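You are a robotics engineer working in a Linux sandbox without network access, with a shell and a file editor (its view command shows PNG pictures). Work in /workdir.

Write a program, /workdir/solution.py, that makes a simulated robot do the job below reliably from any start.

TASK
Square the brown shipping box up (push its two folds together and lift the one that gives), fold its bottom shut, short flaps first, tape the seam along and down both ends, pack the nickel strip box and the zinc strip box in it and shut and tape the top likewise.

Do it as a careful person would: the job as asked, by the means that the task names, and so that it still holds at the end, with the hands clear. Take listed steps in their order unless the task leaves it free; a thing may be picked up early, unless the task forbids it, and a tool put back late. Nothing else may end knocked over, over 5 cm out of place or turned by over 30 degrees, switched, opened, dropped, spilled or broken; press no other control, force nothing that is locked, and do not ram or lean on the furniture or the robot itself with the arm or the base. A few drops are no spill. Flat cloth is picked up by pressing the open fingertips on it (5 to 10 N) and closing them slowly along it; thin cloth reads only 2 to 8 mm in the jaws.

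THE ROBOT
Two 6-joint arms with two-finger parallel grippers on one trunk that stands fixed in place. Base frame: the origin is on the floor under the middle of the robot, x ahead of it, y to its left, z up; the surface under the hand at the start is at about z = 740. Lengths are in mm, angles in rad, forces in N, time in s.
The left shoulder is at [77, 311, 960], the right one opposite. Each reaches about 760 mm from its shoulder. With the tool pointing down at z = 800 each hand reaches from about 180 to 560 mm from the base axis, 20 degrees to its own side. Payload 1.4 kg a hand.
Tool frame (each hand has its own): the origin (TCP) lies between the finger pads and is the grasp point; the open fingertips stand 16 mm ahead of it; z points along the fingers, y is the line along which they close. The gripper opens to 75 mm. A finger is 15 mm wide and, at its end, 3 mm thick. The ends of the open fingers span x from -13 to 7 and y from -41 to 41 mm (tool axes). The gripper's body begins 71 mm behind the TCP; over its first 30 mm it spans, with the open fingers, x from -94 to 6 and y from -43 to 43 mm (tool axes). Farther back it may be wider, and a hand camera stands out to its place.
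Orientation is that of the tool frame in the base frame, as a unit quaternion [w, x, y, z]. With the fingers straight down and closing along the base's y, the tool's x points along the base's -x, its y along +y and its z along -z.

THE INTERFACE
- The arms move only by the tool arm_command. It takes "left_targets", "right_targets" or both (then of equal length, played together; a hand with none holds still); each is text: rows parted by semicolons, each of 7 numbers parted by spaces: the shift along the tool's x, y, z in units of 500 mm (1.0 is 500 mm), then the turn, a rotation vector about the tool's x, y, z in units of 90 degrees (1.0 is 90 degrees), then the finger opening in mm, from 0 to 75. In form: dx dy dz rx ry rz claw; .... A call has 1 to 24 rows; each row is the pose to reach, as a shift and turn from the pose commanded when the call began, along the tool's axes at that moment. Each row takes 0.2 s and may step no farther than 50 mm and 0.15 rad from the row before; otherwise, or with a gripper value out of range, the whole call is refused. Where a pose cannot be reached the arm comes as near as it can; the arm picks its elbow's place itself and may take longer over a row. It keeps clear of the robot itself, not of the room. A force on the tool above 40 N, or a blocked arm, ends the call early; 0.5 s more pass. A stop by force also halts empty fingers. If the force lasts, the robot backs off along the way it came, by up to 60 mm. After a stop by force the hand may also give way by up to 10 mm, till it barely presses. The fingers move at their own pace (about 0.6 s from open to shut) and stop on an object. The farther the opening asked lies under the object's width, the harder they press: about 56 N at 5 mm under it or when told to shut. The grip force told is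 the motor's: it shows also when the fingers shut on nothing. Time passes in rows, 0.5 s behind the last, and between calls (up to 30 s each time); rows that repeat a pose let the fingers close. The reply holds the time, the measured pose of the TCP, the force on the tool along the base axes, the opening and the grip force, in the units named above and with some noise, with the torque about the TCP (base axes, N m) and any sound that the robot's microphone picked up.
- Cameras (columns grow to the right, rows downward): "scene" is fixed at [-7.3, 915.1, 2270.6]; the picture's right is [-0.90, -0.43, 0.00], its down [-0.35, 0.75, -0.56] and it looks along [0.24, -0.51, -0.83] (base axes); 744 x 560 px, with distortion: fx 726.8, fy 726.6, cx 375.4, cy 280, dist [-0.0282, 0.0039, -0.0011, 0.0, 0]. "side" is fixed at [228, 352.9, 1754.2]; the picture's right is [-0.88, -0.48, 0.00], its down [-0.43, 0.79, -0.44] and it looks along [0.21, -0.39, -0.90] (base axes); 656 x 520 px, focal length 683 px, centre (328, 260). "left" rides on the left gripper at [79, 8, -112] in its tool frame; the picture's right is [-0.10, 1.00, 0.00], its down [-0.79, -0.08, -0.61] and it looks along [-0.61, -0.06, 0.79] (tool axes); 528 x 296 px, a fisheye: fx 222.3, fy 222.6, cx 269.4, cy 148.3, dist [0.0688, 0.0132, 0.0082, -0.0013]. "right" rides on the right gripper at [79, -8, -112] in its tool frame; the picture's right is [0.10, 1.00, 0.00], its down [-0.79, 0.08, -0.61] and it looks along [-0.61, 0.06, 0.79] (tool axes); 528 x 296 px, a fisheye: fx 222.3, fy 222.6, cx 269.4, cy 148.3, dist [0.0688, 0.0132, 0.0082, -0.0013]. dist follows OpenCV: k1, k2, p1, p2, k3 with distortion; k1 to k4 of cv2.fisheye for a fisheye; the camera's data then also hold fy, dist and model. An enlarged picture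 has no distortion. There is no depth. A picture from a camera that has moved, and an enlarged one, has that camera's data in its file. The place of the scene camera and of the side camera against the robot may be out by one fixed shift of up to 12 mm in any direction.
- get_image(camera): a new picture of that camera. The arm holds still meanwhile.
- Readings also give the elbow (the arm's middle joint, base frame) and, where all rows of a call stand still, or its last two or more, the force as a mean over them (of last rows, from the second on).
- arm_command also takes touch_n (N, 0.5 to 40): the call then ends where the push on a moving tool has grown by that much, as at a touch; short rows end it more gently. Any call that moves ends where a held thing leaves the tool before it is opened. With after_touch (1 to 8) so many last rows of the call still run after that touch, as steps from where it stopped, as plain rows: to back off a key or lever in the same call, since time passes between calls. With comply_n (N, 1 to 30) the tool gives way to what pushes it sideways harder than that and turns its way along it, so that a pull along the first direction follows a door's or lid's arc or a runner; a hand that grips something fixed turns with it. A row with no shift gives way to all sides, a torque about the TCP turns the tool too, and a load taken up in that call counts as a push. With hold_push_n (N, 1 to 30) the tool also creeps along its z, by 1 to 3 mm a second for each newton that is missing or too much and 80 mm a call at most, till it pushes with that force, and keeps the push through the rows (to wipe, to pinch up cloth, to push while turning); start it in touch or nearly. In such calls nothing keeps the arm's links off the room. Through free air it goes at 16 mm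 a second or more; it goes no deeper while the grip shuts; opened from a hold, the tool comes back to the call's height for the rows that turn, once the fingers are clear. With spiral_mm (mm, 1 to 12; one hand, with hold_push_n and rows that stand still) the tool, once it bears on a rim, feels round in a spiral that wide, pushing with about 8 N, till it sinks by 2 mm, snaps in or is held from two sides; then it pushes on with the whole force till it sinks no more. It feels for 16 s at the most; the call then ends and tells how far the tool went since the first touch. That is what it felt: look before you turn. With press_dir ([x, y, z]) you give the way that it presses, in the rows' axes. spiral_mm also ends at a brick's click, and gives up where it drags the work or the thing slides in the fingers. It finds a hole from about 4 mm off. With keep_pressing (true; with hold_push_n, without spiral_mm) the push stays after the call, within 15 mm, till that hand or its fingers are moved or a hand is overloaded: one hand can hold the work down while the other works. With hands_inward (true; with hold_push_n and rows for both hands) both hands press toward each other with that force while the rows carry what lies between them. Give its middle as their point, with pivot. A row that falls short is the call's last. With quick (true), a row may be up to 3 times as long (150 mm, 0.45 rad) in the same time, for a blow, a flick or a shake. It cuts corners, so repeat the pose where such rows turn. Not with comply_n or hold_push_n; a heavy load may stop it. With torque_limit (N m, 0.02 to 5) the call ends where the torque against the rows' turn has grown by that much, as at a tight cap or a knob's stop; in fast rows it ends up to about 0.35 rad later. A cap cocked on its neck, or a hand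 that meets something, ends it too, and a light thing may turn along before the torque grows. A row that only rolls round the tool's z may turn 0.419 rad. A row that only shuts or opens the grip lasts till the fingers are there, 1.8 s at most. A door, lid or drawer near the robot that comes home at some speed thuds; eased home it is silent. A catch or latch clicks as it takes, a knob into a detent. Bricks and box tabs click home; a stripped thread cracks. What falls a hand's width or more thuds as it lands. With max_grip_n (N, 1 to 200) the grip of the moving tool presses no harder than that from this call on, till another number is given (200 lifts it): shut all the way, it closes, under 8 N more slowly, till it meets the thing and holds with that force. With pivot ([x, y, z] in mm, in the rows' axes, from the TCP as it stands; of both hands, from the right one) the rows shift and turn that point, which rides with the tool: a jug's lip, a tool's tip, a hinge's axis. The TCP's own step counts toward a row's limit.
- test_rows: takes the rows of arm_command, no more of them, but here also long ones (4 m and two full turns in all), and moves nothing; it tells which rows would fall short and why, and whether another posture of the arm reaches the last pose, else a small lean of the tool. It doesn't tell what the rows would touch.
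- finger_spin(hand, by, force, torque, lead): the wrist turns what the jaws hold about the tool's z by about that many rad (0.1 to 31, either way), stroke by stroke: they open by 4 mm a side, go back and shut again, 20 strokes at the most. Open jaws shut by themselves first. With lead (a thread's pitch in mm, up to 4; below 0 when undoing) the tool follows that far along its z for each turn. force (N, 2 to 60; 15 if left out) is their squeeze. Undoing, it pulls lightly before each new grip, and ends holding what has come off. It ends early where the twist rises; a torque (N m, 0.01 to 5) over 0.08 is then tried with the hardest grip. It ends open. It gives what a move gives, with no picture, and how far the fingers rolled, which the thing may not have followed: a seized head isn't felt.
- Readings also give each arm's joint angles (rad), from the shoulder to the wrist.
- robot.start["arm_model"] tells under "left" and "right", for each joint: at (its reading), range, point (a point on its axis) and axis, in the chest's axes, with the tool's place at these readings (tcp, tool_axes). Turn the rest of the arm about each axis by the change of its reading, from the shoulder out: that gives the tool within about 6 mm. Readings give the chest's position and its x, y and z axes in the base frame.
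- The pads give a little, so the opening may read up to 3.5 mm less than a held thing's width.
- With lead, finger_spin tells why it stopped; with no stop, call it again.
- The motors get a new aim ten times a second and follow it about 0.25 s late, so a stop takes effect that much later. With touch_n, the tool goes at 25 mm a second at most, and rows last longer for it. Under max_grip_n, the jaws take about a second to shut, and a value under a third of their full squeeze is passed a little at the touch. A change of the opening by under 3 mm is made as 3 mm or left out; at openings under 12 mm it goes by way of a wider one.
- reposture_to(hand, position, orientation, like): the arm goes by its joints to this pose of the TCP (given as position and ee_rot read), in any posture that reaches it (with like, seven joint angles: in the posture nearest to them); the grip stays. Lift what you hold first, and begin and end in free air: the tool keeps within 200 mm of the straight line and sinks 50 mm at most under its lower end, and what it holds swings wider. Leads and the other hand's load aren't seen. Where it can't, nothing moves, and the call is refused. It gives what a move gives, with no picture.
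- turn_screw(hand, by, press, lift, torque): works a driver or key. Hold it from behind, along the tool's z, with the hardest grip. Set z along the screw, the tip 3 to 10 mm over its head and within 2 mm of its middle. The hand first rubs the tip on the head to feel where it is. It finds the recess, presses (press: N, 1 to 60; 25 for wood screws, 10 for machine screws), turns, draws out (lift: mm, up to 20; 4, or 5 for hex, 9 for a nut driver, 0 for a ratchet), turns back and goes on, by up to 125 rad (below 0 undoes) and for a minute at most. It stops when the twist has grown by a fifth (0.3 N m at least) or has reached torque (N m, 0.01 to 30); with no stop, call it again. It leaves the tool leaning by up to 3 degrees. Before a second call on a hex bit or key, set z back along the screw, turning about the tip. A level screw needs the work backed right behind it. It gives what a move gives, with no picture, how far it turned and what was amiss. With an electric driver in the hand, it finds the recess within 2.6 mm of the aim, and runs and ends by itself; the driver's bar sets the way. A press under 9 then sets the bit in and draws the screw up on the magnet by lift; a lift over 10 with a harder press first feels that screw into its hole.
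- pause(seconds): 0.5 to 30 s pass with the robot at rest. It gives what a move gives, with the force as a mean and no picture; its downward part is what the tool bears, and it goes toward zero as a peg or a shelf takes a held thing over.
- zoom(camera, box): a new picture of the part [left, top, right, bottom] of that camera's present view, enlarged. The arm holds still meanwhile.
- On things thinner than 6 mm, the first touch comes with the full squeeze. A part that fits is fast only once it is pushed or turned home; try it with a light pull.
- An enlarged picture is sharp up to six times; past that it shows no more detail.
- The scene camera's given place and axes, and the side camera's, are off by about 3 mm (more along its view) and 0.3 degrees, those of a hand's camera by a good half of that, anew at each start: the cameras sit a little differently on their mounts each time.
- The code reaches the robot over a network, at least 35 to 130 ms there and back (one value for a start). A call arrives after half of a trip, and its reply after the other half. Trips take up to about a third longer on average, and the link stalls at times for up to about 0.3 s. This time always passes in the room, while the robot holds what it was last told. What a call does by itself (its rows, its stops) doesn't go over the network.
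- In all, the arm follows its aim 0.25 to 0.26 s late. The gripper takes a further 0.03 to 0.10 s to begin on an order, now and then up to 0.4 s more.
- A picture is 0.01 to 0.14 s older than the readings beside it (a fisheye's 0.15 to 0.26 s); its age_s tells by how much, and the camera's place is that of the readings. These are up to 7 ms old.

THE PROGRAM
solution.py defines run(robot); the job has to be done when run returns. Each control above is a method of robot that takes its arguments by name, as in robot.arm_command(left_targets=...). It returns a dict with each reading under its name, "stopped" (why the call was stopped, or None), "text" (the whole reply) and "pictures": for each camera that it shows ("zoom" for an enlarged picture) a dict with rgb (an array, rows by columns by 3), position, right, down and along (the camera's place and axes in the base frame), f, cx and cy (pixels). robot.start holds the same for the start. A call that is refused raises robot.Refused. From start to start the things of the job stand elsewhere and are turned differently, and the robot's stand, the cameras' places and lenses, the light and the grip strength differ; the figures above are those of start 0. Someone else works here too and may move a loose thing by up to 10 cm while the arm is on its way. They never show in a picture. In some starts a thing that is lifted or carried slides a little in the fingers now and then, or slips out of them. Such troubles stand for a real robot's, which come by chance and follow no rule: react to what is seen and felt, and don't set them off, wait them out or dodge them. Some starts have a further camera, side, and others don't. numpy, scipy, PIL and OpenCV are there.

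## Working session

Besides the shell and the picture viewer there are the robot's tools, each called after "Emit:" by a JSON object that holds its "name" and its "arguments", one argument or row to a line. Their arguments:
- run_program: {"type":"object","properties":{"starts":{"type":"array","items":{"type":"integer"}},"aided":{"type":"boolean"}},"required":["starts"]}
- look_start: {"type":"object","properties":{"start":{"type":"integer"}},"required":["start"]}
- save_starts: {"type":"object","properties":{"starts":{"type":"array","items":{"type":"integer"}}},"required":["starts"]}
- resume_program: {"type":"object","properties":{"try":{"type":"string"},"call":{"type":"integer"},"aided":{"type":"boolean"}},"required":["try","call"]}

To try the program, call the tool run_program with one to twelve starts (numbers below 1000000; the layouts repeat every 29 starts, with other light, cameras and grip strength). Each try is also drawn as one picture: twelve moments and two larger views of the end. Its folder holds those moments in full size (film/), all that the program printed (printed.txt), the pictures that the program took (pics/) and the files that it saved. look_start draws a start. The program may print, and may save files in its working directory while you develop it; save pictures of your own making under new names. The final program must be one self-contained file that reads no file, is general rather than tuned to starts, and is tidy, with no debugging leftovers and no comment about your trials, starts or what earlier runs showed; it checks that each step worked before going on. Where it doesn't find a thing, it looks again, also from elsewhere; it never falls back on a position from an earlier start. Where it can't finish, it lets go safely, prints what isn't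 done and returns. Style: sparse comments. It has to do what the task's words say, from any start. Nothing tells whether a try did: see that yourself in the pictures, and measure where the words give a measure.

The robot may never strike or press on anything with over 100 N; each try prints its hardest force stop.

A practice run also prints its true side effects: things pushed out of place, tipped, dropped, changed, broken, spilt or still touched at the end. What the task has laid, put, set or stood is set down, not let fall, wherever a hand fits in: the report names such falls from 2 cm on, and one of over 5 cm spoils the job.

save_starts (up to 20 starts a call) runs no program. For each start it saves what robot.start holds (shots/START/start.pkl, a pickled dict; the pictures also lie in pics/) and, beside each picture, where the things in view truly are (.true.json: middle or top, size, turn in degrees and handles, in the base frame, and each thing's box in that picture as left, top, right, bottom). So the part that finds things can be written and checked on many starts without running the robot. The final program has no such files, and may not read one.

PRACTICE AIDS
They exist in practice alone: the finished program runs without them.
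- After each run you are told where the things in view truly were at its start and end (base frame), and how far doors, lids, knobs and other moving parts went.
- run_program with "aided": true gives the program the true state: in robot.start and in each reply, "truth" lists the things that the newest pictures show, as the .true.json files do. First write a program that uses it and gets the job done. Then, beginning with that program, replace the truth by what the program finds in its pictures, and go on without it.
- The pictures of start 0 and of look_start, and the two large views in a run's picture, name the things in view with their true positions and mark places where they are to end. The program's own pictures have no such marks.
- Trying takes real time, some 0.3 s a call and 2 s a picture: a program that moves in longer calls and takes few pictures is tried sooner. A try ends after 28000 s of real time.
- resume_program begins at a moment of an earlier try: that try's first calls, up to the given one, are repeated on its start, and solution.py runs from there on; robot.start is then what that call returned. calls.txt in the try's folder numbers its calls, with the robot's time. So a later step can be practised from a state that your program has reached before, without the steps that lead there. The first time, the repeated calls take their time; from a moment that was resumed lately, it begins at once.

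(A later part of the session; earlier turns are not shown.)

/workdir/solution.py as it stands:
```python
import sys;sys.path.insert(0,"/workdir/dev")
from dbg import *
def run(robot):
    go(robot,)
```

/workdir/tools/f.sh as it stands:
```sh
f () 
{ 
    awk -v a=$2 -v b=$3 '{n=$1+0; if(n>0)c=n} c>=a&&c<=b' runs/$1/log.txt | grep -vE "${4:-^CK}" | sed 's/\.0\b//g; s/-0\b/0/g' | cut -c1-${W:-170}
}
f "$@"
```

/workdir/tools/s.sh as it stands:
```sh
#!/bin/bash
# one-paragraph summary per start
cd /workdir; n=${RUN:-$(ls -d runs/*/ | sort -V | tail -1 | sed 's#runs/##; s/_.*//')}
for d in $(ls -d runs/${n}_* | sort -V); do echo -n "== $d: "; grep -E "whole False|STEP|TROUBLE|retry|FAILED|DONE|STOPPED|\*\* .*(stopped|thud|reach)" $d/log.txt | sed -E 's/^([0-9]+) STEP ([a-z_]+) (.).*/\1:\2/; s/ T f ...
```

Emit:
{"name": "run_program", "arguments": {
  "starts": [213,222,219,242],
  "aided": true
}}

```text
start 213: the program ran to its end; ended at 1588 s after 825 calls; force stops 0; side effects: none; picture: runs/120_start213/film.png
truly, at the start (base frame, mm): brown shipping box middle [452.0, -91.0, 742.0], turned -106.0 degrees; nickel strip box middle [375.0, 137.0, 758.0], turned -178.0 degrees; brown shipping box inside top [414.0, -80.0, 813.0], turned -106.0 degrees; zinc strip box middle [552.0, 120.0, 758.0], turned 119.0 degrees; red tape gun middle [439.0, -438.0, 769.0], turned 5.0 degrees; brown shipping box left bottom flap middle [386.0, -41.0, 748.0], turned to 0.0 degrees (shut 90.0, open 0.0); brown shipping box front bottom flap middle [374.0, -69.0, 742.0], turned to 0.0 degrees (shut 90.0, open 0.0); brown shipping box left wall middle [460.0, -62.0, 748.0], turned to 2.0 degrees (shut 90.0, open 0.0); brown shipping box right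 wall middle [404.0, -255.0, 744.0], turned to 2.0 degrees (shut 90.0, open 0.0); brown shipping box right top flap middle [479.0, -276.0, 744.0], turned to -0.0 degrees (shut 90.0, open 0.0); brown shipping box right bottom flap middle [330.0, -233.0, 744.0], turned to -0.0 degrees (shut 90.0, open 0.0); brown shipping box back wall middle [413.0, -226.0, 751.0], turned to 178.0 degrees (shut 90.0, open 0.0); brown shipping box left top flap middle [534.0, -84.0, 748.0], turned to 0.0 degrees (shut 90.0, open 0.0); brown shipping box back top flap middle [491.0, -248.0, 751.0], turned to 0.0 degrees (shut 90.0, open 0.0); brown shipping box back bottom flap middle [335.0, -203.0, 751.0], turned to 0.0 degrees (shut 90.0, open 0.0); brown shipping box front top flap middle [530.0, -114.0, 742.0], turned to 0.0 degrees (shut 90.0, open 0.0)
truly, at the end (base frame, mm): brown shipping box middle [447.0, -225.0, 787.0], turned -179.0 degrees; nickel strip box middle [413.0, -165.0, 765.0], turned -89.0 degrees; brown shipping box inside top [445.0, -154.0, 748.0], turned -179.0 degrees; zinc strip box middle [484.0, -159.0, 765.0], turned -90.0 degrees; brown shipping box right top flap middle [379.0, -155.0, 829.0], turned to 90.0 degrees (shut 90.0, open 0.0); brown shipping box front top flap middle [446.0, -190.0, 833.0], turned to 90.2 degrees (shut 90.0, open 0.0); brown shipping box right wall middle [343.0, -156.0, 787.0], turned to 89.9 degrees (shut 90.0, open 0.0); brown shipping box back top flap middle [444.0, -118.0, 833.0], turned to 90.3 degrees (shut 90.0, open 0.0); red tape gun middle [460.0, -440.0, 769.0], turned 5.0 degrees; brown shipping box left top flap middle [511.0, -152.0, 829.0], turned to 90.0 degrees (shut 90.0, open 0.0); brown shipping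 box front bottom flap middle [446.0, -190.0, 742.0], turned to 90.0 degrees (shut 90.0, open 0.0); brown shipping box back wall middle [444.0, -82.0, 787.0], turned to 90.1 degrees (shut 90.0, open 0.0); brown shipping box back bottom flap middle [444.0, -117.0, 742.0], turned to 90.0 degrees (shut 90.0, open 0.0); brown shipping box left wall middle [547.0, -151.0, 787.0], turned to 89.9 degrees (shut 90.0, open 0.0); brown shipping box left bottom flap middle [511.0, -152.0, 745.0], turned to 89.7 degrees (shut 90.0, open 0.0)
truly, parts that move: brown shipping box left bottom flap turns from 90 (shut) to 0 (open) degrees: 0 at the start, 0 to 141.2 on the way, 89.7 at the end; brown shipping box front bottom flap turns from 90 (shut) to 0 (open) degrees: 0 at the start, -0.7 to 90.3 on the way, 90 at the end; brown shipping box left wall turns from 90 (shut) to 0 (open) degrees: 2 at the start, 2 to 135 on the way, 89.9 at the end; brown shipping box right wall turns from 90 (shut) to 0 (open) degrees: 2 at the start, 2 to 135 on the way, 89.9 at the end; brown shipping box right top flap turns from 90 (shut) to 0 (open) degrees: -0 at the start, -0 to 129.3 on the way, 90 at the end; brown shipping box right bottom flap turns from 90 (shut) to 0 (open) degrees: -0 at the start, -0 to 143.8 on the way, 89.7 at the end; brown shipping box back wall turns from 90 (shut) to 0 (open) degrees: 178 at the start, 45 to 178 on the way, 90.1 at the end; brown shipping box left top flap turns from 90 (shut) to 0 (open) degrees: 0 at the start, 0 to 129.3 on the way, 90 at the end

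start 222: the program ran to its end; ended at 1811 s after 899 calls; force stops 0; side effects: none; picture: runs/120_start222/film.png
truly, at the start (base frame, mm): brown shipping box middle [372.0, -94.0, 742.0], turned -93.0 degrees; nickel strip box middle [236.0, 194.0, 758.0], turned -93.0 degrees; brown shipping box inside top [332.0, -92.0, 813.0], turned -93.0 degrees; zinc strip box middle [343.0, 91.0, 758.0], turned 113.0 degrees; brown shipping box left bottom flap middle [296.0, -61.0, 748.0], turned to 0.0 degrees (shut 90.0, open 0.0); brown shipping box front bottom flap middle [291.0, -90.0, 742.0], turned to 0.0 degrees (shut 90.0, open 0.0); brown shipping box left wall middle [373.0, -64.0, 748.0], turned to 2.0 degrees (shut 90.0, open 0.0); brown shipping box back bottom flap middle [284.0, -230.0, 751.0], turned to 0.0 degrees (shut 90.0, open 0.0); brown shipping box back wall middle [366.0, -234.0, 751.0], turned to 178.0 degrees (shut 90.0, open 0.0); brown shipping box left top flap middle [451.0, -68.0, 748.0], turned to 0.0 degrees (shut 90.0, open 0.0); brown shipping box front top flap middle [453.0, -98.0, 742.0], turned to 0.0 degrees (shut 90.0, open 0.0); brown shipping box right bottom flap middle [287.0, -260.0, 744.0], turned to -0.0 degrees (shut 90.0, open 0.0); brown shipping box right wall middle [364.0, -264.0, 744.0], turned to 2.0 degrees (shut 90.0, open 0.0); brown shipping box back top flap middle [447.0, -238.0, 751.0], turned to 0.0 degrees (shut 90.0, open 0.0); brown shipping box right top flap middle [442.0, -267.0, 744.0], turned to -0.0 degrees (shut 90.0, open 0.0); box leaflet middle [626.0, -102.0, 873.0], turned -82.0 degrees
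truly, at the end (base frame, mm): brown shipping box middle [352.0, 150.0, 787.0], turned 19.0 degrees; nickel strip box middle [391.0, 96.0, 764.0], turned -71.0 degrees; brown shipping box inside top [376.0, 82.0, 748.0], turned 19.0 degrees; zinc strip box middle [340.0, 78.0, 765.0], turned 109.0 degrees; brown shipping box front top flap middle [364.0, 116.0, 833.0], turned to 90.3 degrees (shut 90.0, open 0.0); red tape gun middle [417.0, -428.0, 769.0], turned 10.0 degrees; brown shipping box left top flap middle [313.0, 61.0, 829.0], turned to 90.0 degrees (shut 90.0, open 0.0); brown shipping box right top flap middle [438.0, 104.0, 829.0], turned to 90.0 degrees (shut 90.0, open 0.0); brown shipping box back top flap middle [388.0, 48.0, 833.0], turned to 89.7 degrees (shut 90.0, open 0.0); brown shipping box front bottom flap middle [364.0, 116.0, 742.0], turned to 90.0 degrees (shut 90.0, open 0.0); brown shipping box left wall middle [280.0, 49.0, 787.0], turned to 89.9 degrees (shut 90.0, open 0.0); brown shipping box right wall middle [472.0, 115.0, 787.0], turned to 89.9 degrees (shut 90.0, open 0.0); brown shipping box left bottom flap middle [313.0, 61.0, 745.0], turned to 89.7 degrees (shut 90.0, open 0.0); brown shipping box back wall middle [399.0, 14.0, 787.0], turned to 90.1 degrees (shut 90.0, open 0.0); brown shipping box back bottom flap middle [388.0, 48.0, 742.0], turned to 90.0 degrees (shut 90.0, open 0.0); box leaflet middle [626.0, -102.0, 873.0], turned -82.0 degrees
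truly, parts that move: brown shipping box left bottom flap turns from 90 (shut) to 0 (open) degrees: 0 at the start, 0 to 141.9 on the way, 89.7 at the end; brown shipping box front bottom flap turns from 90 (shut) to 0 (open) degrees: 0 at the start, -0.6 to 90.3 on the way, 90 at the end; brown shipping box left wall turns from 90 (shut) to 0 (open) degrees: 2 at the start, 2 to 135 on the way, 89.9 at the end; brown shipping box back bottom flap turns from 90 (shut) to 0 (open) degrees: 0 at the start, -2 to 90.4 on the way, 90 at the end; brown shipping box back wall turns from 90 (shut) to 0 (open) degrees: 178 at the start, 45 to 178 on the way, 90.1 at the end; brown shipping box left top flap turns from 90 (shut) to 0 (open) degrees: 0 at the start, 0 to 129.4 on the way, 90 at the end; brown shipping box front top flap turns from 90 (shut) to 0 (open) degrees: 0 at the start, -1.3 to 90.4 on the way, 90.3 at the end; brown shipping box right bottom flap turns from 90 (shut) to 0 (open) degrees: -0 at the start, -0 to 143.4 on the way, 89.7 at the end

start 219: the program ran to its end; ended at 1730 s after 914 calls; force stops 0; side effects: none; picture: runs/120_start219/film.png
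truly, at the start (base frame, mm): brown shipping box middle [446.0, -260.0, 742.0], turned -75.0 degrees; nickel strip box middle [320.0, -17.0, 758.0], turned -84.0 degrees; brown shipping box inside top [408.0, -271.0, 813.0], turned -75.0 degrees; zinc strip box middle [466.0, 39.0, 758.0], turned 180.0 degrees; brown shipping box left bottom flap middle [364.0, -251.0, 748.0], turned to 0.0 degrees (shut 90.0, open 0.0); brown shipping box front bottom flap middle [368.0, -281.0, 742.0], turned to 0.0 degrees (shut 90.0, open 0.0); brown shipping box left wall middle [438.0, -231.0, 748.0], turned to 2.0 degrees (shut 90.0, open 0.0); brown shipping box back bottom flap middle [404.0, -417.0, 751.0], turned to 0.0 degrees (shut 90.0, open 0.0); brown shipping box left top flap middle [513.0, -211.0, 748.0], turned to 0.0 degrees (shut 90.0, open 0.0); brown shipping box back wall middle [482.0, -396.0, 751.0], turned to 178.0 degrees (shut 90.0, open 0.0); brown shipping box front top flap middle [525.0, -239.0, 742.0], turned to 0.0 degrees (shut 90.0, open 0.0); brown shipping box back top flap middle [561.0, -375.0, 751.0], turned to 0.0 degrees (shut 90.0, open 0.0); red tape gun middle [502.0, -562.0, 769.0], turned -2.0 degrees
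truly, at the end (base frame, mm): brown shipping box middle [443.0, -76.0, 787.0], turned 0.0 degrees; nickel strip box middle [463.0, -136.0, 764.0], turned -90.0 degrees; brown shipping box inside top [443.0, -147.0, 748.0], turned 0.0 degrees; zinc strip box middle [400.0, -139.0, 765.0], turned 89.0 degrees; brown shipping box left top flap middle [377.0, -147.0, 829.0], turned to 90.0 degrees (shut 90.0, open 0.0); brown shipping box back top flap middle [443.0, -184.0, 833.0], turned to 90.1 degrees (shut 90.0, open 0.0); brown shipping box back wall middle [442.0, -219.0, 787.0], turned to 90.1 degrees (shut 90.0, open 0.0); brown shipping box left wall middle [341.0, -147.0, 787.0], turned to 89.9 degrees (shut 90.0, open 0.0); brown shipping box front top flap middle [443.0, -111.0, 833.0], turned to 90.3 degrees (shut 90.0, open 0.0); brown shipping box left bottom flap middle [377.0, -147.0, 745.0], turned to 89.7 degrees (shut 90.0, open 0.0); brown shipping box right top flap middle [509.0, -148.0, 829.0], turned to 90.0 degrees (shut 90.0, open 0.0); brown shipping box back bottom flap middle [443.0, -184.0, 742.0], turned to 90.0 degrees (shut 90.0, open 0.0); brown shipping box front bottom flap middle [443.0, -111.0, 742.0], turned to 90.0 degrees (shut 90.0, open 0.0); brown shipping box right wall middle [545.0, -148.0, 787.0], turned to 89.9 degrees (shut 90.0, open 0.0); red tape gun middle [505.0, -564.0, 769.0], turned -3.0 degrees
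truly, parts that move: brown shipping box left bottom flap turns from 90 (shut) to 0 (open) degrees: 0 at the start, 0 to 141.9 on the way, 89.7 at the end; brown shipping box front bottom flap turns from 90 (shut) to 0 (open) degrees: 0 at the start, -1 to 90.3 on the way, 90 at the end; brown shipping box left wall turns from 90 (shut) to 0 (open) degrees: 2 at the start, 2 to 135 on the way, 89.9 at the end; brown shipping box back bottom flap turns from 90 (shut) to 0 (open) degrees: 0 at the start, -2.5 to 90.4 on the way, 90 at the end; brown shipping box left top flap turns from 90 (shut) to 0 (open) degrees: 0 at the start, -0.8 to 129.4 on the way, 90 at the end; brown shipping box back wall turns from 90 (shut) to 0 (open) degrees: 178 at the start, 45 to 178 on the way, 90.1 at the end; brown shipping box front top flap turns from 90 (shut) to 0 (open) degrees: 0 at the start, -0.9 to 90.3 on the way, 90.3 at the end; brown shipping box back top flap turns from 90 (shut) to 0 (open) degrees: 0 at the start, -19 to 90.4 on the way, 90.1 at the end

start 242: the program ran to its end; ended at 1469 s after 785 calls; force stops 0; side effects: none; picture: runs/120_start242/film.png
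truly, at the start (base frame, mm): nickel strip box middle [375.0, 137.0, 758.0], turned -178.0 degrees; brown shipping box inside top [414.0, -80.0, 813.0], turned -106.0 degrees; zinc strip box middle [552.0, 120.0, 758.0], turned 119.0 degrees; brown shipping box back bottom flap middle [335.0, -203.0, 751.0], turned to 0.0 degrees (shut 90.0, open 0.0); brown shipping box front bottom flap middle [374.0, -68.0, 742.0], turned to 0.0 degrees (shut 90.0, open 0.0); brown shipping box right bottom flap middle [330.0, -233.0, 744.0], turned to -0.0 degrees (shut 90.0, open 0.0); brown shipping box left bottom flap middle [386.0, -41.0, 748.0], turned to 0.0 degrees (shut 90.0, open 0.0); brown shipping box back wall middle [413.0, -225.0, 751.0], turned to 178.0 degrees (shut 90.0, open 0.0); brown shipping box right wall middle [405.0, -255.0, 744.0], turned to 2.0 degrees (shut 90.0, open 0.0); brown shipping box left wall middle [460.0, -62.0, 748.0], turned to 2.0 degrees (shut 90.0, open 0.0); brown shipping box back top flap middle [491.0, -248.0, 751.0], turned to 0.0 degrees (shut 90.0, open 0.0); brown shipping box right top flap middle [479.0, -276.0, 744.0], turned to -0.0 degrees (shut 90.0, open 0.0); brown shipping box front top flap middle [530.0, -114.0, 742.0], turned to 0.0 degrees (shut 90.0, open 0.0); brown shipping box left top flap middle [534.0, -84.0, 748.0], turned to 0.0 degrees (shut 90.0, open 0.0); red tape gun middle [439.0, -438.0, 769.0], turned 5.0 degrees
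truly, at the end (base frame, mm): brown shipping box middle [447.0, -230.0, 787.0], turned 179.0 degrees; nickel strip box middle [414.0, -171.0, 765.0], turned -92.0 degrees; brown shipping box inside top [448.0, -158.0, 748.0], turned 179.0 degrees; zinc strip box middle [483.0, -161.0, 765.0], turned 88.0 degrees; brown shipping box right top flap middle [382.0, -157.0, 829.0], turned to 90.0 degrees (shut 90.0, open 0.0); brown shipping box front top flap middle [447.0, -194.0, 833.0], turned to 90.2 degrees (shut 90.0, open 0.0); brown shipping box right wall middle [346.0, -157.0, 787.0], turned to 89.9 degrees (shut 90.0, open 0.0); brown shipping box back top flap middle [448.0, -122.0, 833.0], turned to 90.3 degrees (shut 90.0, open 0.0); red tape gun middle [446.0, -436.0, 769.0], turned 5.0 degrees; brown shipping box left top flap middle [514.0, -159.0, 829.0], turned to 90.0 degrees (shut 90.0, open 0.0); brown shipping box front bottom flap middle [447.0, -194.0, 742.0], turned to 90.0 degrees (shut 90.0, open 0.0); brown shipping box back wall middle [449.0, -86.0, 787.0], turned to 90.1 degrees (shut 90.0, open 0.0); brown shipping box back bottom flap middle [448.0, -122.0, 742.0], turned to 90.0 degrees (shut 90.0, open 0.0); brown shipping box left wall middle [550.0, -159.0, 787.0], turned to 89.9 degrees (shut 90.0, open 0.0); brown shipping box left bottom flap middle [514.0, -159.0, 745.0], turned to 89.7 degrees (shut 90.0, open 0.0)
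truly, parts that move: brown shipping box back bottom flap turns from 90 (shut) to 0 (open) degrees: 0 at the start, -3.2 to 90.4 on the way, 90 at the end; brown shipping box front bottom flap turns from 90 (shut) to 0 (open) degrees: 0 at the start, -0.5 to 90.3 on the way, 90 at the end; brown shipping box right bottom flap turns from 90 (shut) to 0 (open) degrees: -0 at the start, -0 to 143.7 on the way, 89.7 at the end; brown shipping box left bottom flap turns from 90 (shut) to 0 (open) degrees: 0 at the start, 0 to 141.9 on the way, 89.7 at the end; brown shipping box back wall turns from 90 (shut) to 0 (open) degrees: 178 at the start, 45 to 178 on the way, 90.1 at the end; brown shipping box right wall turns from 90 (shut) to 0 (open) degrees: 2 at the start, 2 to 135 on the way, 89.9 at the end; brown shipping box left wall turns from 90 (shut) to 0 (open) degrees: 2 at the start, 2 to 135 on the way, 89.9 at the end; brown shipping box back top flap turns from 90 (shut) to 0 (open) degrees: 0 at the start, -2.3 to 90.3 on the way, 90.3 at the end
```

```bash
cd /workdir && RUN=120 N=40 W=60 tools/s.sh; for s in 213 222; do echo "=== $s"; grep -E "touch|land |rolled|hover|at gun|whole" runs/120_start$s/log.txt | sed 's/\.0\b//g; s/ raw.*box/ box/; s/ seen.*//' | cut -c1-120; done
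```

```text
== runs/120_start213: 49:drag|102:open|133:up|151:fs|169:sh|185:seal|201 TROUBLE the box has slid aside|210:slide_box|231:seal|421:over|472:pack|504:pack|536:pack|545:straighten|563:sh|579:fs|597:sh|614:seal|DONE|
== runs/120_start219: 49:drag|103:drag|119:open|150:up|168:fs|186:sh|202:seal|392:over|442:pack|465 TROUBLE the nickel does not go down|481:sh|497:pack|552:pack|584:pack|593:sh|609:fs|627:sh|643:sh|659:seal|DONE|
== runs/120_start222: 49:drag|102:open|133:up|151:fs|169:sh|185:sh|201:seal|418:over|464:pack|496:pack|527:pack|536:sh|552:fs|570:sh|586:sh|602:seal|685 ** reach left the arm would meet the robot's body|DONE|
== runs/120_start242: 49:drag|102:open|133:up|151:fs|169:sh|185:seal|382:over|433:pack|465:pack|500:pack|509:sh|525:fs|543:sh|560:sh|576:seal|DONE|
=== 213
261 at gun (-1.8,-2.6,-0.4)
275   hover -5.4 -0.38 -0.29 (124,0.5,-39.6)
276   hover -2.37 -0.55 -0.69 (123.5,0.7,-42.6)
277   touch 1 (109.7,1.3,-53.2) true(115,13,-57) err(-6,-12,4) box(6,14,-0)
278   touch 1.50 (114.4,1.6,-52.4) true(116,12,-56) err(-7,-11,3) box(6,14,-0)
279   touch 2 (114.7,2.1,-51.6) true(116,13,-56) err(-7,-10,4) box(6,14,-0)
280   touch 4.5 (111.8,3.1,-52.2) true(116,13,-56) err(-11,-9,4) box(6,14,-0)
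281   touch 7.5 (112.4,4.7,-51.4) true(116,12,-55) err(-13,-7,3) box(5,14,-0)
281 land -167.7 (112.4,4.7,-51.4) -0.69 1.25 true(116,12,-55) err(-13,-7,3) box(5,14,-0)
298 rolled 11 3 -141.6 true(116,4,-15) err(-14,-5,-4) box(-1,11,2)
304   hover 2.83 0.20 -3.6 (88.8,-0.9,29.3)
305   hover 2.48 0.37 -4.2 (88.5,0.9,29.9)
306   touch 1 (82.1,-0.6,17.3) true(92,8,23) err(-10,-8,-6) box(3,10,1)
307   touch 1.50 (82.6,-0.4,16.8) true(91,10,22) err(-9,-10,-5) box(3,10,1)
308   touch 2 (83.1,-0.1,17.3) true(91,10,22) err(-8,-10,-5) box(3,10,1)
309   touch 4.5 (83.3,-1.4,13.4) true(92,10,20) err(-9,-11,-7) box(3,10,1)
310   touch 7.5 (84.1,-4.9,6.7) true(94,6,14) err(-10,-11,-7) box(3,10,1)
310 land -86 (84.1,-4.9,6.7) -4.2 -0.37 true(94,6,14) err(-10,-11,-7) box(3,10,1)
378 rolled 46 10 83.8 true(-78,10,14) err(-6,-11,-2) box(1,9,1)
385   hover 2.98 0.21 -0.24 (-120,2.5,-15)
386   hover 1.13 0.29 -1.59 (-122.6,2.3,-16.9)
387   touch 1 (-117,0.8,-18.3) true(-117,10,-21) err(-0,-9,2) box(2,8,1)
388   touch 1.50 (-116.8,0.7,-17.8) true(-117,11,-21) err(-0,-11,3) box(2,7,1)
389   touch 2 (-116.3,0.6,-17.7) true(-117,11,-21) err(0,-11,3) box(2,7,1)
390   touch 4.5 (-114.5,-0.6,-17) true(-116,10,-21) err(2,-11,4) box(2,7,1)
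391   touch 7.5 (-113.1,-1.5,-16.5) true(-116,11,-20) err(4,-13,4) box(2,6,1)
391 land 140.7 (-113.1,-1.5,-16.5) -1.59 0.42 true(-116,11,-20) err(4,-13,4) box(2,6,1)
400 rolled 6 1 169.4 true(-117,13,-53) err(-0,-10,6) box(1,7,0)
405 whole True
649 at gun (-0.6,0,2.2)
663   hover -2.57 -0.18 0.57 (123.1,-0.9,-42.4)
664   hover -1.77 -0.30 0.89 (121.6,-0.5,-43.2)
665   touch 1 (112.6,2.1,-43.3) true(116,5,-40) err(-3,-3,-3) box(-2,0,0)
666   touch 1.50 (115.7,3.3,-46.4) true(115,8,-45) err(-2,-5,-1) box(-2,0,0)
667   touch 2 (115.2,3.4,-46.2) true(116,8,-44) err(-3,-5,-2) box(-2,0,0)
668   touch 4.5 (112.9,4.7,-48.5) true(115,8,-47) err(-5,-3,-1) box(-2,0,0)
669   touch 7.5 (111,5.7,-50.4) true(114,7,-49) err(-8,-1,-2) box(-2,0,0)
669 land -167.7 (111,5.7,-50.4) 0.89 0.19 true(114,7,-49) err(-8,-1,-2) box(-2,0,0)
682 rolled 10 2 -141.4 true(116,3,-16) err(-6,-1,-3) box(-1,1,0)
688   hover 1.80 0.13 -3.5 (87.8,-5.8,28.2)
689   hover 0.90 0.19 -1.75 (86.9,-3,24.3)
690   touch 1 (87.3,-3,18.3) true(92,1,18) err(-4,-4,0) box(-1,0,0)
691   touch 1.50 (87,-3.3,17) true(91,1,17) err(-5,-4,-0) box(-1,0,0)
692   touch 2 (86.7,-2.4,17) true(91,1,17) err(-5,-3,-0) box(-1,0,0)
693   touch 4.5 (82.9,-2.6,13.1) true(88,1,14) err(-5,-4,-1) box(-1,0,0)
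694   touch 7.5 (82.5,-2.7,11.7) true(86,1,13) err(-3,-4,-1) box(-1,0,0)
694 land -86 (82.5,-2.7,11.7) -1.75 0.01 true(86,1,13) err(-3,-4,-1) box(-1,0,0)
767 rolled 48 10 82.3 true(-79,6,14) err(-3,-4,-1) box(-1,1,0)
774   hover 3 0.21 -0.09 (-119.3,1.1,-15)
775   hover 1.14 0.29 -0.47 (-122,0.6,-16.9)
776   touch 1 (-115.7,0.1,-17.3) true(-116,2,-20) err(0,-2,3) box(-1,1,0)
777   touch 1.50 (-115.7,0.5,-18.5) true(-117,2,-22) err(1,-2,4) box(-1,1,0)
778   touch 2 (-115.2,0.6,-18.3) true(-117,2,-22) err(2,-2,4) box(-1,1,0)
779   touch 4.5 (-112.9,-1.4,-17.2) true(-116,4,-22) err(3,-5,5) box(-1,1,0)
780   touch 7.5 (-113.1,-1.2,-17) true(-116,5,-22) err(5,-6,5) box(-1,1,0)
780 land 140.7 (-113.1,-1.2,-17) -0.47 0.37 true(-116,5,-22) err(5,-6,5) box(-1,1,0)
789 rolled 6 1 167 true(-115,6,-49) err(-2,-6,5) box(-1,1,0)
793 whole True
=== 222
228 at gun (-5.7,0.8,-3)
245 at gun (-0.1,-0.1,1)
259   hover -1.83 -0.13 -2.13 (123,3.6,-43.2)
260   hover -3.3 -0.36 -2.53 (125.8,0.7,-41.7)
261   touch 1 (116,0.9,-49.7) true(117,5,-48) err(-1,-4,-2) box(4,1,-1)
262   touch 1.50 (116.2,0.8,-50.7) true(117,5,-49) err(-1,-4,-2) box(4,1,-1)
263   touch 2 (115.1,0.9,-51.2) true(117,5,-49) err(-2,-4,-2) box(4,1,-1)
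264   touch 4.5 (111.9,1.4,-51.1) true(115,5,-49) err(-3,-3,-3) box(4,1,-1)
265   touch 7.5 (112.3,1,-48.9) true(116,3,-47) err(-7,-2,-2) box(4,1,-1)
265 land -167.7 (112.3,1,-48.9) -2.53 0.97 true(116,3,-47) err(-7,-2,-2) box(4,1,-1)
286 rolled 15 3 -137.5 true(114,3,-11) err(-4,-3,-3) box(4,-0,-1)
292   hover 5.1 0.36 -0.17 (91.1,-0.9,25.7)
293   hover 4.8 0.69 -0.15 (90.8,-0,25.7)
294   touch 1 (84.4,2.7,16.4) true(86,7,19) err(-2,-5,-2) box(2,-0,-1)
295   touch 1.50 (83.9,2.7,15.8) true(86,7,19) err(-3,-5,-3) box(2,-0,-1)
296   touch 2 (84.1,2.7,15.8) true(86,7,19) err(-2,-5,-3) box(2,-0,-1)
297   touch 4.5 (83.6,2.3,13.9) true(86,7,17) err(-2,-5,-3) box(2,-0,-1)
298   touch 7.5 (82.6,0.4,9.6) true(86,7,14) err(-3,-7,-4) box(2,-0,-1)
298 land -86 (82.6,0.4,9.6) -0.15 0.12 true(86,7,14) err(-3,-7,-4) box(2,-0,-1)
372 rolled 49 11 82.8 true(-86,1,14) err(3,-2,0) box(4,-1,-1)
379   hover 3.6 0.25 -1.21 (-119.7,2.9,-14.4)
380   hover 0.67 0.30 -1.91 (-121.7,1.2,-17.3)
381   touch 1 (-113.2,-0.3,-14.7) true(-116,0,-18) err(3,-1,3) box(3,-2,-1)
382   touch 1.50 (-115.6,-0.3,-20.9) true(-116,-0,-24) err(3,-0,3) box(3,-2,-1)
383   touch 2 (-115.2,-0.7,-20.6) true(-115,-0,-24) err(2,-1,3) box(3,-2,-1)
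384   touch 4.5 (-112.5,-2.1,-18.5) true(-116,-0,-24) err(6,-2,6) box(3,-2,-1)
385   touch 7.5 (-112.9,-1.4,-16.7) true(-116,-1,-24) err(7,-1,7) box(3,-2,-1)
385 land 140.7 (-112.9,-1.4,-16.7) -1.91 0.24 true(-116,-1,-24) err(7,-1,7) box(3,-2,-1)
396 rolled 8 1 162.9 true(-115,2,-49) err(0,-1,8) box(3,-2,-1)
401 whole True
694 at gun (1.1,-1.3,1.7)
708   hover -16.7 -1.00 -1.21 (132.7,2,-28.3)
709   hover -5.9 -1.00 -1.81 (124.3,1,-39.1)
710   touch 1 (112.3,-4.6,-58.3) true(116,-8,-51) err(-4,4,-7) box(-6,3,-2)
711   touch 1.50 (116.6,-1.8,-57.8) true(117,-9,-53) err(-3,7,-4) box(-6,3,-2)
712   touch 2 (115.7,-1.6,-57.6) true(117,-8,-53) err(-4,7,-4) box(-6,3,-2)
713   touch 4.5 (113.6,-0.4,-54.6) true(118,-9,-50) err(-7,9,-4) box(-6,3,-2)
714   touch 7.5 (111.3,-0.1,-54.5) true(117,-10,-50) err(-10,10,-4) box(-6,3,-2)
714 land -167.7 (111.3,-0.1,-54.5) -1.81 1.45 true(117,-10,-50) err(-10,10,-4) box(-6,3,-2)
741 rolled 18 3 -139.8 true(115,-3,-9) err(-1,6,-8) box(1,1,-0)
747   hover 2.72 0.19 -5.2 (88.7,-7.2,25.9)
748   hover 5.8 0.60 -4.8 (91.8,-0.7,32.2)
749   hover 3.5 0.85 -4.2 (89.5,-1,31.3)
750   touch 1 (78.8,-2.8,14.8) true(77,-8,20) err(2,5,-5) box(2,1,-0)
751   touch 1.50 (80.6,-2.4,15.7) true(80,-8,21) err(0,5,-5) box(2,1,-0)
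752   touch 2 (82.7,-1.9,16.9) true(81,-6,22) err(2,5,-5) box(2,1,-0)
753   touch 4.5 (82.1,-3,9.9) true(81,-7,16) err(1,4,-6) box(2,1,-0)
754   touch 7.5 (82.2,-4.9,10.4) true(83,-10,15) err(-0,5,-8) box(2,1,-0)
754 land -86 (82.2,-4.9,10.4) -4.2 -0.33 true(83,-10,15) err(-0,5,-8) box(2,1,-0)
829 rolled 50 10 86 true(-94,-7,14) err(8,9,-0) box(2,1,-0)
836   hover 0.08 0.01 1.07 (-122.2,-0.7,-17.9)
837   hover 0.83 0.06 1.30 (-122.1,-0.4,-17.2)
838   touch 1 (-103.6,0.8,-7.4) true(-116,-7,-11) err(13,8,4) box(2,1,-0)
839   touch 1.50 (-111.5,1.2,-12.8) true(-115,-5,-17) err(15,7,5) box(2,1,-0)
840   touch 2 (-114.7,1.3,-15.7) true(-114,-5,-19) err(15,6,3) box(2,1,-0)
841   touch 4.5 (-112.6,-2.5,-19.6) true(-114,-8,-24) err(17,5,4) box(2,1,-0)
842   touch 7.5 (-112.8,-3.7,-19.8) true(-114,-8,-25) err(19,5,5) box(2,1,-0)
842 land 140.7 (-112.8,-3.7,-19.8) 1.30 0.77 true(-114,-8,-25) err(19,5,5) box(2,1,-0)
845 rolled 3 2 162.9 true(-114,-6,-46) err(20,6,6) box(2,1,-0)
848 whole True
874 at gun (1.3,-1.9,0.9)
```

```bash
cd /workdir && python3 tools/ends.py 120; cat tools/ends.py
```

```text
import cv2,numpy as np,glob,sys
ims=[]
for f in sorted(glob.glob('/workdir/runs/%s_*/ends.png'%sys.argv[1])):
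    im=cv2.imread(f);im=np.pad(im,((0,4),(0,660-im.shape[1]),(0,0)));cv2.putText(im,f.split('/')[3][4:],(4,14),0,.5,(0,255,255));ims.append(im)
ims+=[ims[0]*0]*(len(ims)%2)
cv2.imwrite('/workdir/view/b.png',np.vstack([np.hstack(ims[i:i+2]) for i in range(0,len(ims),2)]))
```

View /workdir/view/b.png

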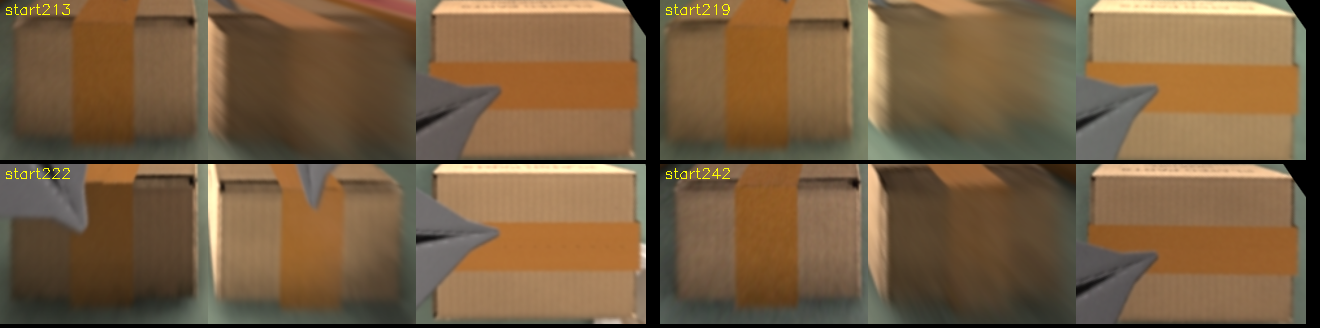

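```bash
cd /workdir && for s in 219 242; do echo "=== $s"; grep -E "land |rolled|at gun|whole" runs/120_start$s/log.txt | sed 's/\.0\b//g; s/ raw.*box/ box/; s/ seen.*//' | cut -c1-120; done; tools/f.sh 120_start219 442 500; tools/f.sh 120_start222 672 696
```

```text
=== 219
229 at gun (0.3,2.1,1.9)
249 land -167.7 (110.5,2.7,-49.7) -1.52 0.67 true(114,-4,-51) err(-11,6,1) box(3,-1,0)
262 rolled 10 3 -140.3 true(115,-8,-16) err(-8,10,-1) box(-2,3,2)
274 land -86 (80.8,1.2,12.8) -2.14 -0.38 true(86,-3,14) err(-5,5,-1) box(2,-1,0)
342 rolled 46 11 83.4 true(-86,-4,13) err(3,4,-6) box(2,1,0)
355 land 140.7 (-113,-2.2,-17.8) 0.32 0.41 true(-117,-1,-23) err(8,-1,5) box(1,-1,1)
368 rolled 10 1 163 true(-116,2,-45) err(-1,-0,4) box(1,-0,1)
373 whole True
699 at gun (-2,1.2,2)
716 at gun (-1.3,1.7,1.7)
736 land -167.7 (111.7,1.7,-50.9) 1.30 0.17 true(115,-6,-55) err(-9,7,4) box(-0,1,0)
753 rolled 11 2 -139 true(114,-2,-20) err(-8,3,3) box(-0,1,0)
765 land -86 (86.3,1.2,15.5) -2.35 0.58 true(96,1,14) err(-10,0,1) box(-0,0,0)
840 rolled 50 9 84.7 true(-83,0,13) err(-1,-1,0) box(-1,0,0)
853 land 140.7 (-112.6,-1,-15.6) 0.38 0.04 true(-114,-1,-22) err(4,0,7) box(-0,0,0)
861 rolled 5 2 164.6 true(-114,1,-47) err(-2,-1,6) box(-0,1,0)
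864 whole True
889 at gun (-0.3,2.2,3)
=== 242
212 at gun (-0.5,-0.9,1.2)
232 land -167.7 (111.8,3.9,-49.3) -2.43 1.07 true(113,0,-51) err(-5,4,1) box(0,3,1)
250 rolled 12 3 -135.9 true(114,-4,-11) err(-4,3,-2) box(-1,3,1)
262 land -86 (82.7,-1.8,12) -6.8 -0.26 true(86,-6,14) err(-3,5,-2) box(-1,1,1)
334 rolled 47 11 85.1 true(-86,2,14) err(1,-2,-0) box(-2,-0,1)
347 land 140.7 (-112.2,-3.1,-16.3) -1.10 0.88 true(-117,4,-22) err(9,-7,5) box(-1,-3,1)
360 rolled 10 1 162.7 true(-116,7,-45) err(-3,-6,5) box(-1,-1,1)
365 whole True
610 at gun (-0.8,-0.6,0.4)
630 land -167.7 (112.1,2,-52.9) -2.61 1.36 true(115,-3,-54) err(-7,5,1) box(-3,0,-0)
648 rolled 12 3 -139.9 true(116,2,-18) err(-6,-1,0) box(-3,0,-0)
660 land -86 (82.6,-2.4,13.6) -1.33 -0.05 true(87,-3,13) err(-4,1,1) box(-3,0,-0)
727 rolled 45 11 86.4 true(-85,-8,13) err(-2,8,-2) box(-3,-0,-0)
740 land 140.7 (-113.1,-1.1,-15.1) -1.79 0.19 true(-116,-7,-19) err(4,5,4) box(-3,-0,-0)
750 rolled 7 2 165.7 true(-116,-7,-47) err(-0,6,4) box(-3,-0,-0)
753 whole True
442 box top (363.1,-79.7,0.7,91.1,0.2,0.7,3.4,3.6) 0.97 347
442 box bottom (393.8,-145.1,-22.9,86.6,87.3,88.3,88.1,84.8) 0.10 39
     T front(361,-9,787) yaw 1 tilt 90 shear 89 B 90/90/90/90 T 0/0/1/0
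442 site landing (385,-84,0) 31.1 15
442 STEP pack top
444 contents nickel 0
444 contents zinc 0
444 pack nickel [] 33 0 [(6,6.9,8.1,9.3,143.4,148.3,140.8,121.8) 35.7] (0,1,0)
447 nickel (335.5,111.9,0.5) 0.98 59
447 take nickel 0 [0 -30 0] 48.3 45
449 nickel (334.7,111.2,0.1) 1.00 75
450 above nickel (-3.5,2.7,-2.3)
452 at nickel (0.4,0.8,-1.6)
459 confirm (0.7,1.5,0.5) 0.82 [[58 87] [92 92] [52 68]]
464 down (8.8,-20,45.2) (0.6,1.9,0)
465 TROUBLE the nickel does not go down
Beginning anew: the nickel does not go down.
  ! slack -3 left (396,-56,953) (50,56,24,88,90,-40)
471 down (-2.9,1.6,8.4) (0.3,0.6,0)
481 box top (356.9,-44,7.2,91.1,-8.4,0.1,4.2,4.1) 0.96 348
     T front(346,25,787) yaw 7 tilt 90 shear 89 B 90/90/90/90 T 0/0/2/-6
481 site landing (385,-84,0) 42.2 15
481 STEP shift_box top
481 shift right [-1 0 0.00 15] 61.9
485 confirm (-2.2,1.6,0.4) 0.94 [[128 131] [67 80] [113 115]]
497 box top (382.5,-84.2,0.2,90.6,-4.4,0.6,4,0.9) 0.96 336
497 box top (382.2,-83.8,0.3,90.7,-4.3,0.7,4,1) 0.97 335
     T front(381,-14,787) yaw 0 tilt 90 shear 89 B 90/90/90/90 T 0/0/2/-4
497 site landing (385,-84,0) 16.5 15
497 STEP pack top
499 contents nickel 0
499 contents zinc 0
499 pack nickel [] 33 0 [(7.3,7.5,8.5,-5.5,158,162,143.4,98.6) 32.4] (0,1,0)
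673 waited 252 92
677 box top (376.1,77.5,20.9,91.1,36.1,78,32.6,78) 0.96 126
677 aside 1.27 83.5
682 box top (377.9,77.2,20.8,89.6,90.7,78.1,86.9,84.2) 0.99 108
682 shut (-5,21.5,0.8) (-5.2,-25.3,4.8)
685 ** reach left row 3 (row 3: the arm would meet the robot's body; short by 9 mm and 0.035 rad) [('(24,20,156,-25,63,58)', 148, -25), ('(24,20,156,-25,63,58)', 148, -25
686 held (-75.4,-7.7,-1.1)
689 gun (467.7,-468.3,10.2) 0.99 190
692 gun (471.7,-469.1,10.3) 1.00 91
693 above gun (2.5,-1.9,1.8)
694 at gun (1.1,-1.3,1.7)
  ! slack -2 right (513,130,870) (28,66,24,54,19,111)
  ! slack -1 right (506,128,792) (28,73,24,53,20,110)
```

```bash
cd /workdir && mkdir -p old/c20a && cp src/*.py old/c20a/ && python3 tools/final.py && sed -n 1,265p solution.py
```

```text
2003 lines, longest 144
"""Squares a flat shipping box, shuts and tapes its bottom, packs it, shuts and tapes its top."""
import re
from collections import Counter
from contextlib import suppress
from functools import partial
from itertools import product

import cv2
import numpy as np
from scipy.optimize import minimize

X, Y, Z = np.eye(3)
DOWN = np.diag([-1.0, 1.0, -1.0])
TABLE = 740.0
rad, deg, norm = np.radians, np.degrees, np.linalg.norm


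class Trouble(Exception):
    """A step did not have its effect."""


# ---------------------------------------------------------------- geometry

def vec(*values):
    return np.array(values, float)


def unit(v):
    return v / norm(v)


def cross(a, b):
    return np.array([a[1] * b[2] - a[2] * b[1], a[2] * b[0] - a[0] * b[2], a[0] * b[1] - a[1] * b[0]])


def sin(degrees):
    return np.sin(rad(degrees))


def cos(degrees):
    return np.cos(rad(degrees))


def wrap(degrees, period=360):
    return (degrees + period / 2) % period - period / 2


def heading(v):
    return deg(np.arctan2(v[1], v[0]))


def rot(w):
    return cv2.Rodrigues(np.asarray(w, float))[0]


def rotvec(R):
    return cv2.Rodrigues(np.ascontiguousarray(R))[0].ravel()


def Rx(degrees):
    return rot(X * rad(degrees))


def Ry(degrees):
    return rot(Y * rad(degrees))


def Rz(degrees):
    return rot(Z * rad(degrees))


def to_quaternion(R):
    w = rotvec(R) + 1e-12
    return np.r_[np.cos(norm(w) / 2), np.sin(norm(w) / 2) * unit(w)]


def aim(z, x_hint):
    z = unit(z)
    x = unit(x_hint - z * (x_hint @ z))
    return np.c_[x, cross(z, x), z]


def turn_about(axis, a, b):
    return np.arctan2(axis @ cross(a, b), a @ b - (a @ axis) * (b @ axis))


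def block(centre, half, R=np.eye(3)):
    """A cuboid as four rows: its centre and its three half edges."""
    return np.vstack([centre, (R * half).T])


def placed(blocks, R, p):
    blocks = np.asarray(blocks) @ R.T
    blocks[:, 0] += p
    return blocks


def corners(blocks):
    signs = np.array([(1, *s) for s in product((-1, 0, 1), repeat=3)], float)
    return (signs @ np.asarray(blocks)).reshape(-1, 3)


def distance(points, blocks):
    """Signed distance from each point to the nearest block."""
    half = norm(blocks[:, 1:], axis=2)
    local = (points[None] - blocks[:, :1]) @ (blocks[:, 1:] / half[..., None]).transpose(0, 2, 1)
    over = np.abs(local) - half[:, None]
    return (norm(np.maximum(over, 0), axis=2) + np.minimum(over.max(2), 0)).min(0)


def hits(origin, rays, blocks):
    inverse = np.linalg.inv(blocks[:, 1:])
    start = (origin - blocks[:, :1]) @ inverse
    step = rays @ inverse + 1e-12
    a, b = (-1 - start) / step, (1 - start) / step
    return (np.maximum(np.minimum(a, b).max(2), 0) < np.maximum(a, b).min(2)).any(0)


# ---------------------------------------------------------------- arms

JOINTS = [0, 1, 3, 4, 5, 6]
STIFFNESS = vec(80, 80, 80, 10, 10, 10)
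FRICTION = rad(vec(0.35, 1.2, 1.2, 1.0, 0.9, 0.9))
TIP = vec(0, 0, 15)
BLOCKED = 89  # a command farther than this from the tool would stop the arm


class Chain:
    def __init__(self, model, chest):
        self.home = vec(*model["at"])[JOINTS]
        self.low, self.high = np.array(model["range"])[JOINTS].T
        self.axes = np.array([unit(vec(*model["axis"][i])) for i in JOINTS])
        self.points = np.array(model["point"])[JOINTS] + chest
        self.p = vec(*model["tcp"]) + chest
        self.R = aim(vec(*model["tool_axes"][2]), vec(*model["tool_axes"][0]))
        self.wrist = self.points[5] + self.axes[5] * ((self.points[4] - self.points[5]) @ self.axes[5])

    def links(self, q):
        R, t, axes, points = np.eye(3), np.zeros(3), [], []
        for axis, point, angle in zip(self.axes, self.points, q - self.home):
            axes.append(R @ axis)
            points.append(R @ point + t)
            R = R @ rot(axis * angle)
            t = points[-1] - R @ point
        return R @ self.p + t, R @ self.R, np.array(axes), np.array(points)

    def pose(self, q):
        return self.links(q)[:2]

    def solve(self, p, R, offsets=0):
        """Joint angles for a pose, and about how many degrees they keep from a limit or a singular posture."""
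        A, P, R = self.axes, self.points, R @ self.R.T
        wrist = p + R @ (self.wrist - self.p) - P[0]
        base = turn_about(A[0], self.wrist - P[0], wrist)
        back = rot(-base * A[0])
        wrist, R = back @ wrist + P[0], back @ R
        side = np.arccos(np.clip(R @ A[5] @ A[1], -1, 1)) - np.arccos(A[5] @ A[1])
        side *= np.sign(A[4] @ cross(A[1], A[5]))
        pitch = turn_about(A[1], rot(side * A[4]) @ A[5], R @ A[5])
        roll = turn_about(A[5], self.R[:, 0], rot(-side * A[4]) @ rot(-pitch * A[1]) @ R @ self.R[:, 0])
        span = wrist - rot(pitch * A[1]) @ (self.wrist - P[3]) - P[1]
        upper, fore = P[2] - P[1], P[3] - P[2]
        bend = (span @ span - upper @ upper - fore @ fore) / (2 * norm(upper) * norm(fore))
        elbow = np.arccos(np.clip(bend, -1, 0.985)) - turn_about(A[1], upper, fore)
        shoulder = turn_about(A[1], upper + rot(elbow * A[1]) @ fore, span)
        q = self.home + [base, shoulder, elbow, pitch - shoulder - elbow, side, roll]
        low, high = self.low + offsets, self.high + offsets
        q = rad(wrap(deg(q - (low + high) / 2))) + (low + high) / 2
        slack = min(deg(np.minimum(q - low, high - q).min()), (0.96 - bend) * 60, (norm((wrist - P[0])[:2]) - 35) / 2.5)
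        return np.clip(q, low, high), slack


class Goal:
    """Where the tool point `at` is to be, and the force that it is to exert there."""

    def __init__(self, p, R, gap=None, force=(0, 0, 0), at=TIP):
        self.p, self.R, self.gap, self.force, self.at = vec(*p), R, gap, vec(*force), vec(*at)

    @property
    def tcp(self):
        return self.p - self.R @ self.at

    def but(self, shift=0, **changes):
        goal = Goal(**{**vars(self), **changes})
        goal.p = goal.p + shift
        return goal


def hand_parts(gap):
    """Convex pieces of a hand in its tool frame: two fingers, palm, camera and wrist."""
    finger = ((6, 15, 3), (-8, 15, 3), (6, -10, 11), (-32, -10, 11), (6, -32, 19), (-55, -32, 19), (-95, -52, 20),
              (6, -55, 24), (6, -20, 0), (-45, -20, 0), (6, -55, 0))
    wide = max(43, gap / 2 + 25)
    parts = [[(x, k * (gap / 2 + width), z) for x, z, width in finger] for k in (-1, 1)]
    parts += [list(product((-95, -45, 6), (-wide, 0, wide), (-56, -90))), list(product((35, 65, 100), (-22, 22), (-100, -138)))]
    parts += [[(-44 + 40 * cos(a), 40 * sin(a), z) for a in range(0, 360, 60) for z in (-110, -160, -205)]]
    return [np.array(part, float) for part in parts]


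class Arm:
    """One arm. `error` holds its joint offsets and base shift; poses and goals are corrected by it."""

    def __init__(self, name, reply):
        self.name, self.side = name, 1 if name == "left" else -1
        self.chain = Chain(reply["arm_model"][name], vec(*reply["chest position"]))
        self.error = np.zeros(9)
        self.unload()
        self.read(reply)
        self.resync()
        self.sent, self.adrift = self.chain.pose(self.joints), True

    def unload(self):
        self.load, self.grip, self.mass, self.mass_at, self.held = None, None, 0.0, np.zeros(3), np.zeros((0, 3))

    def read(self, reply):
        self.joints = vec(*reply[self.name + "_joint angles"])[JOINTS]
        self.gap = reply[self.name + "_finger_gap"]

    def resync(self):
        gap = self.goal.gap if hasattr(self, "goal") else 75
        self.q, self.lead = self.joints + self.error[:6], np.zeros(6)
        self.goal = Goal(self.point(), self.pose()[1], gap)

    def pose(self, q=None):
        p, R = self.chain.pose(self.joints + self.error[:6] if q is None else q)
        return p + self.error[6:], R

    def point(self, at=TIP):
        p, R = self.pose()
        return p + R @ at

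    def lag(self):
        return self.point(self.goal.at) - self.goal.p

    def solve(self, goal):
        return self.chain.solve(goal.tcp - self.error[6:], goal.R, self.error[:6])

    def parts(self, q, gap):
        p, R, _, joints = self.chain.links(q)
        limbs = [np.array([a + (b - a) * t + 40 * d for t in (0, 0.3, 0.6, 1) for d in (X, Y, Z, -Y, -Z)])
                 for a, b in (joints[[3, 2]], joints[[2, 1]])]
        return [part + self.error[6:] for part in [h @ R.T + p for h in hand_parts(gap) + [self.held]] + limbs]

    def body(self, q, gap):
        return np.vstack(self.parts(q, gap)[:-1])

    def fold(self, q):
        """The room between the hand's camera and the upper arm."""
        p, R, _, (_, shoulder, elbow, *_) = self.chain.links(q - self.error[:6])
        points, along = hand_parts(0)[3] @ R.T + p - shoulder, unit(elbow - shoulder)
        return norm(points - np.outer(np.clip(points @ along, 0, norm(elbow - shoulder)), along), axis=1).min() - 30

    def command(self, goal):
        """The pose to send so that the soft joints come to rest at the goal."""
        q = self.solve(goal)[0]
        self.lead = np.clip(self.lead + (q - self.q) / 0.004, -1, 1)
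        self.q, self.goal = q, goal
        p, R, axes, points = self.chain.links(q)
        torque = np.cross(axes, p + R @ goal.at - points) @ goal.force
        torque += np.cross(axes, p + R @ self.mass_at - points) @ Z * 9.81 * self.mass
        give = self.lead * FRICTION + torque / 1000 / STIFFNESS
        q = q - self.error[:6] + give / max(1, norm(give @ np.cross(axes, p - points)) / BLOCKED)
        return self.chain.pose(np.clip(q, self.chain.low + 0.005, self.chain.high - 0.005))

    def push(self):
```

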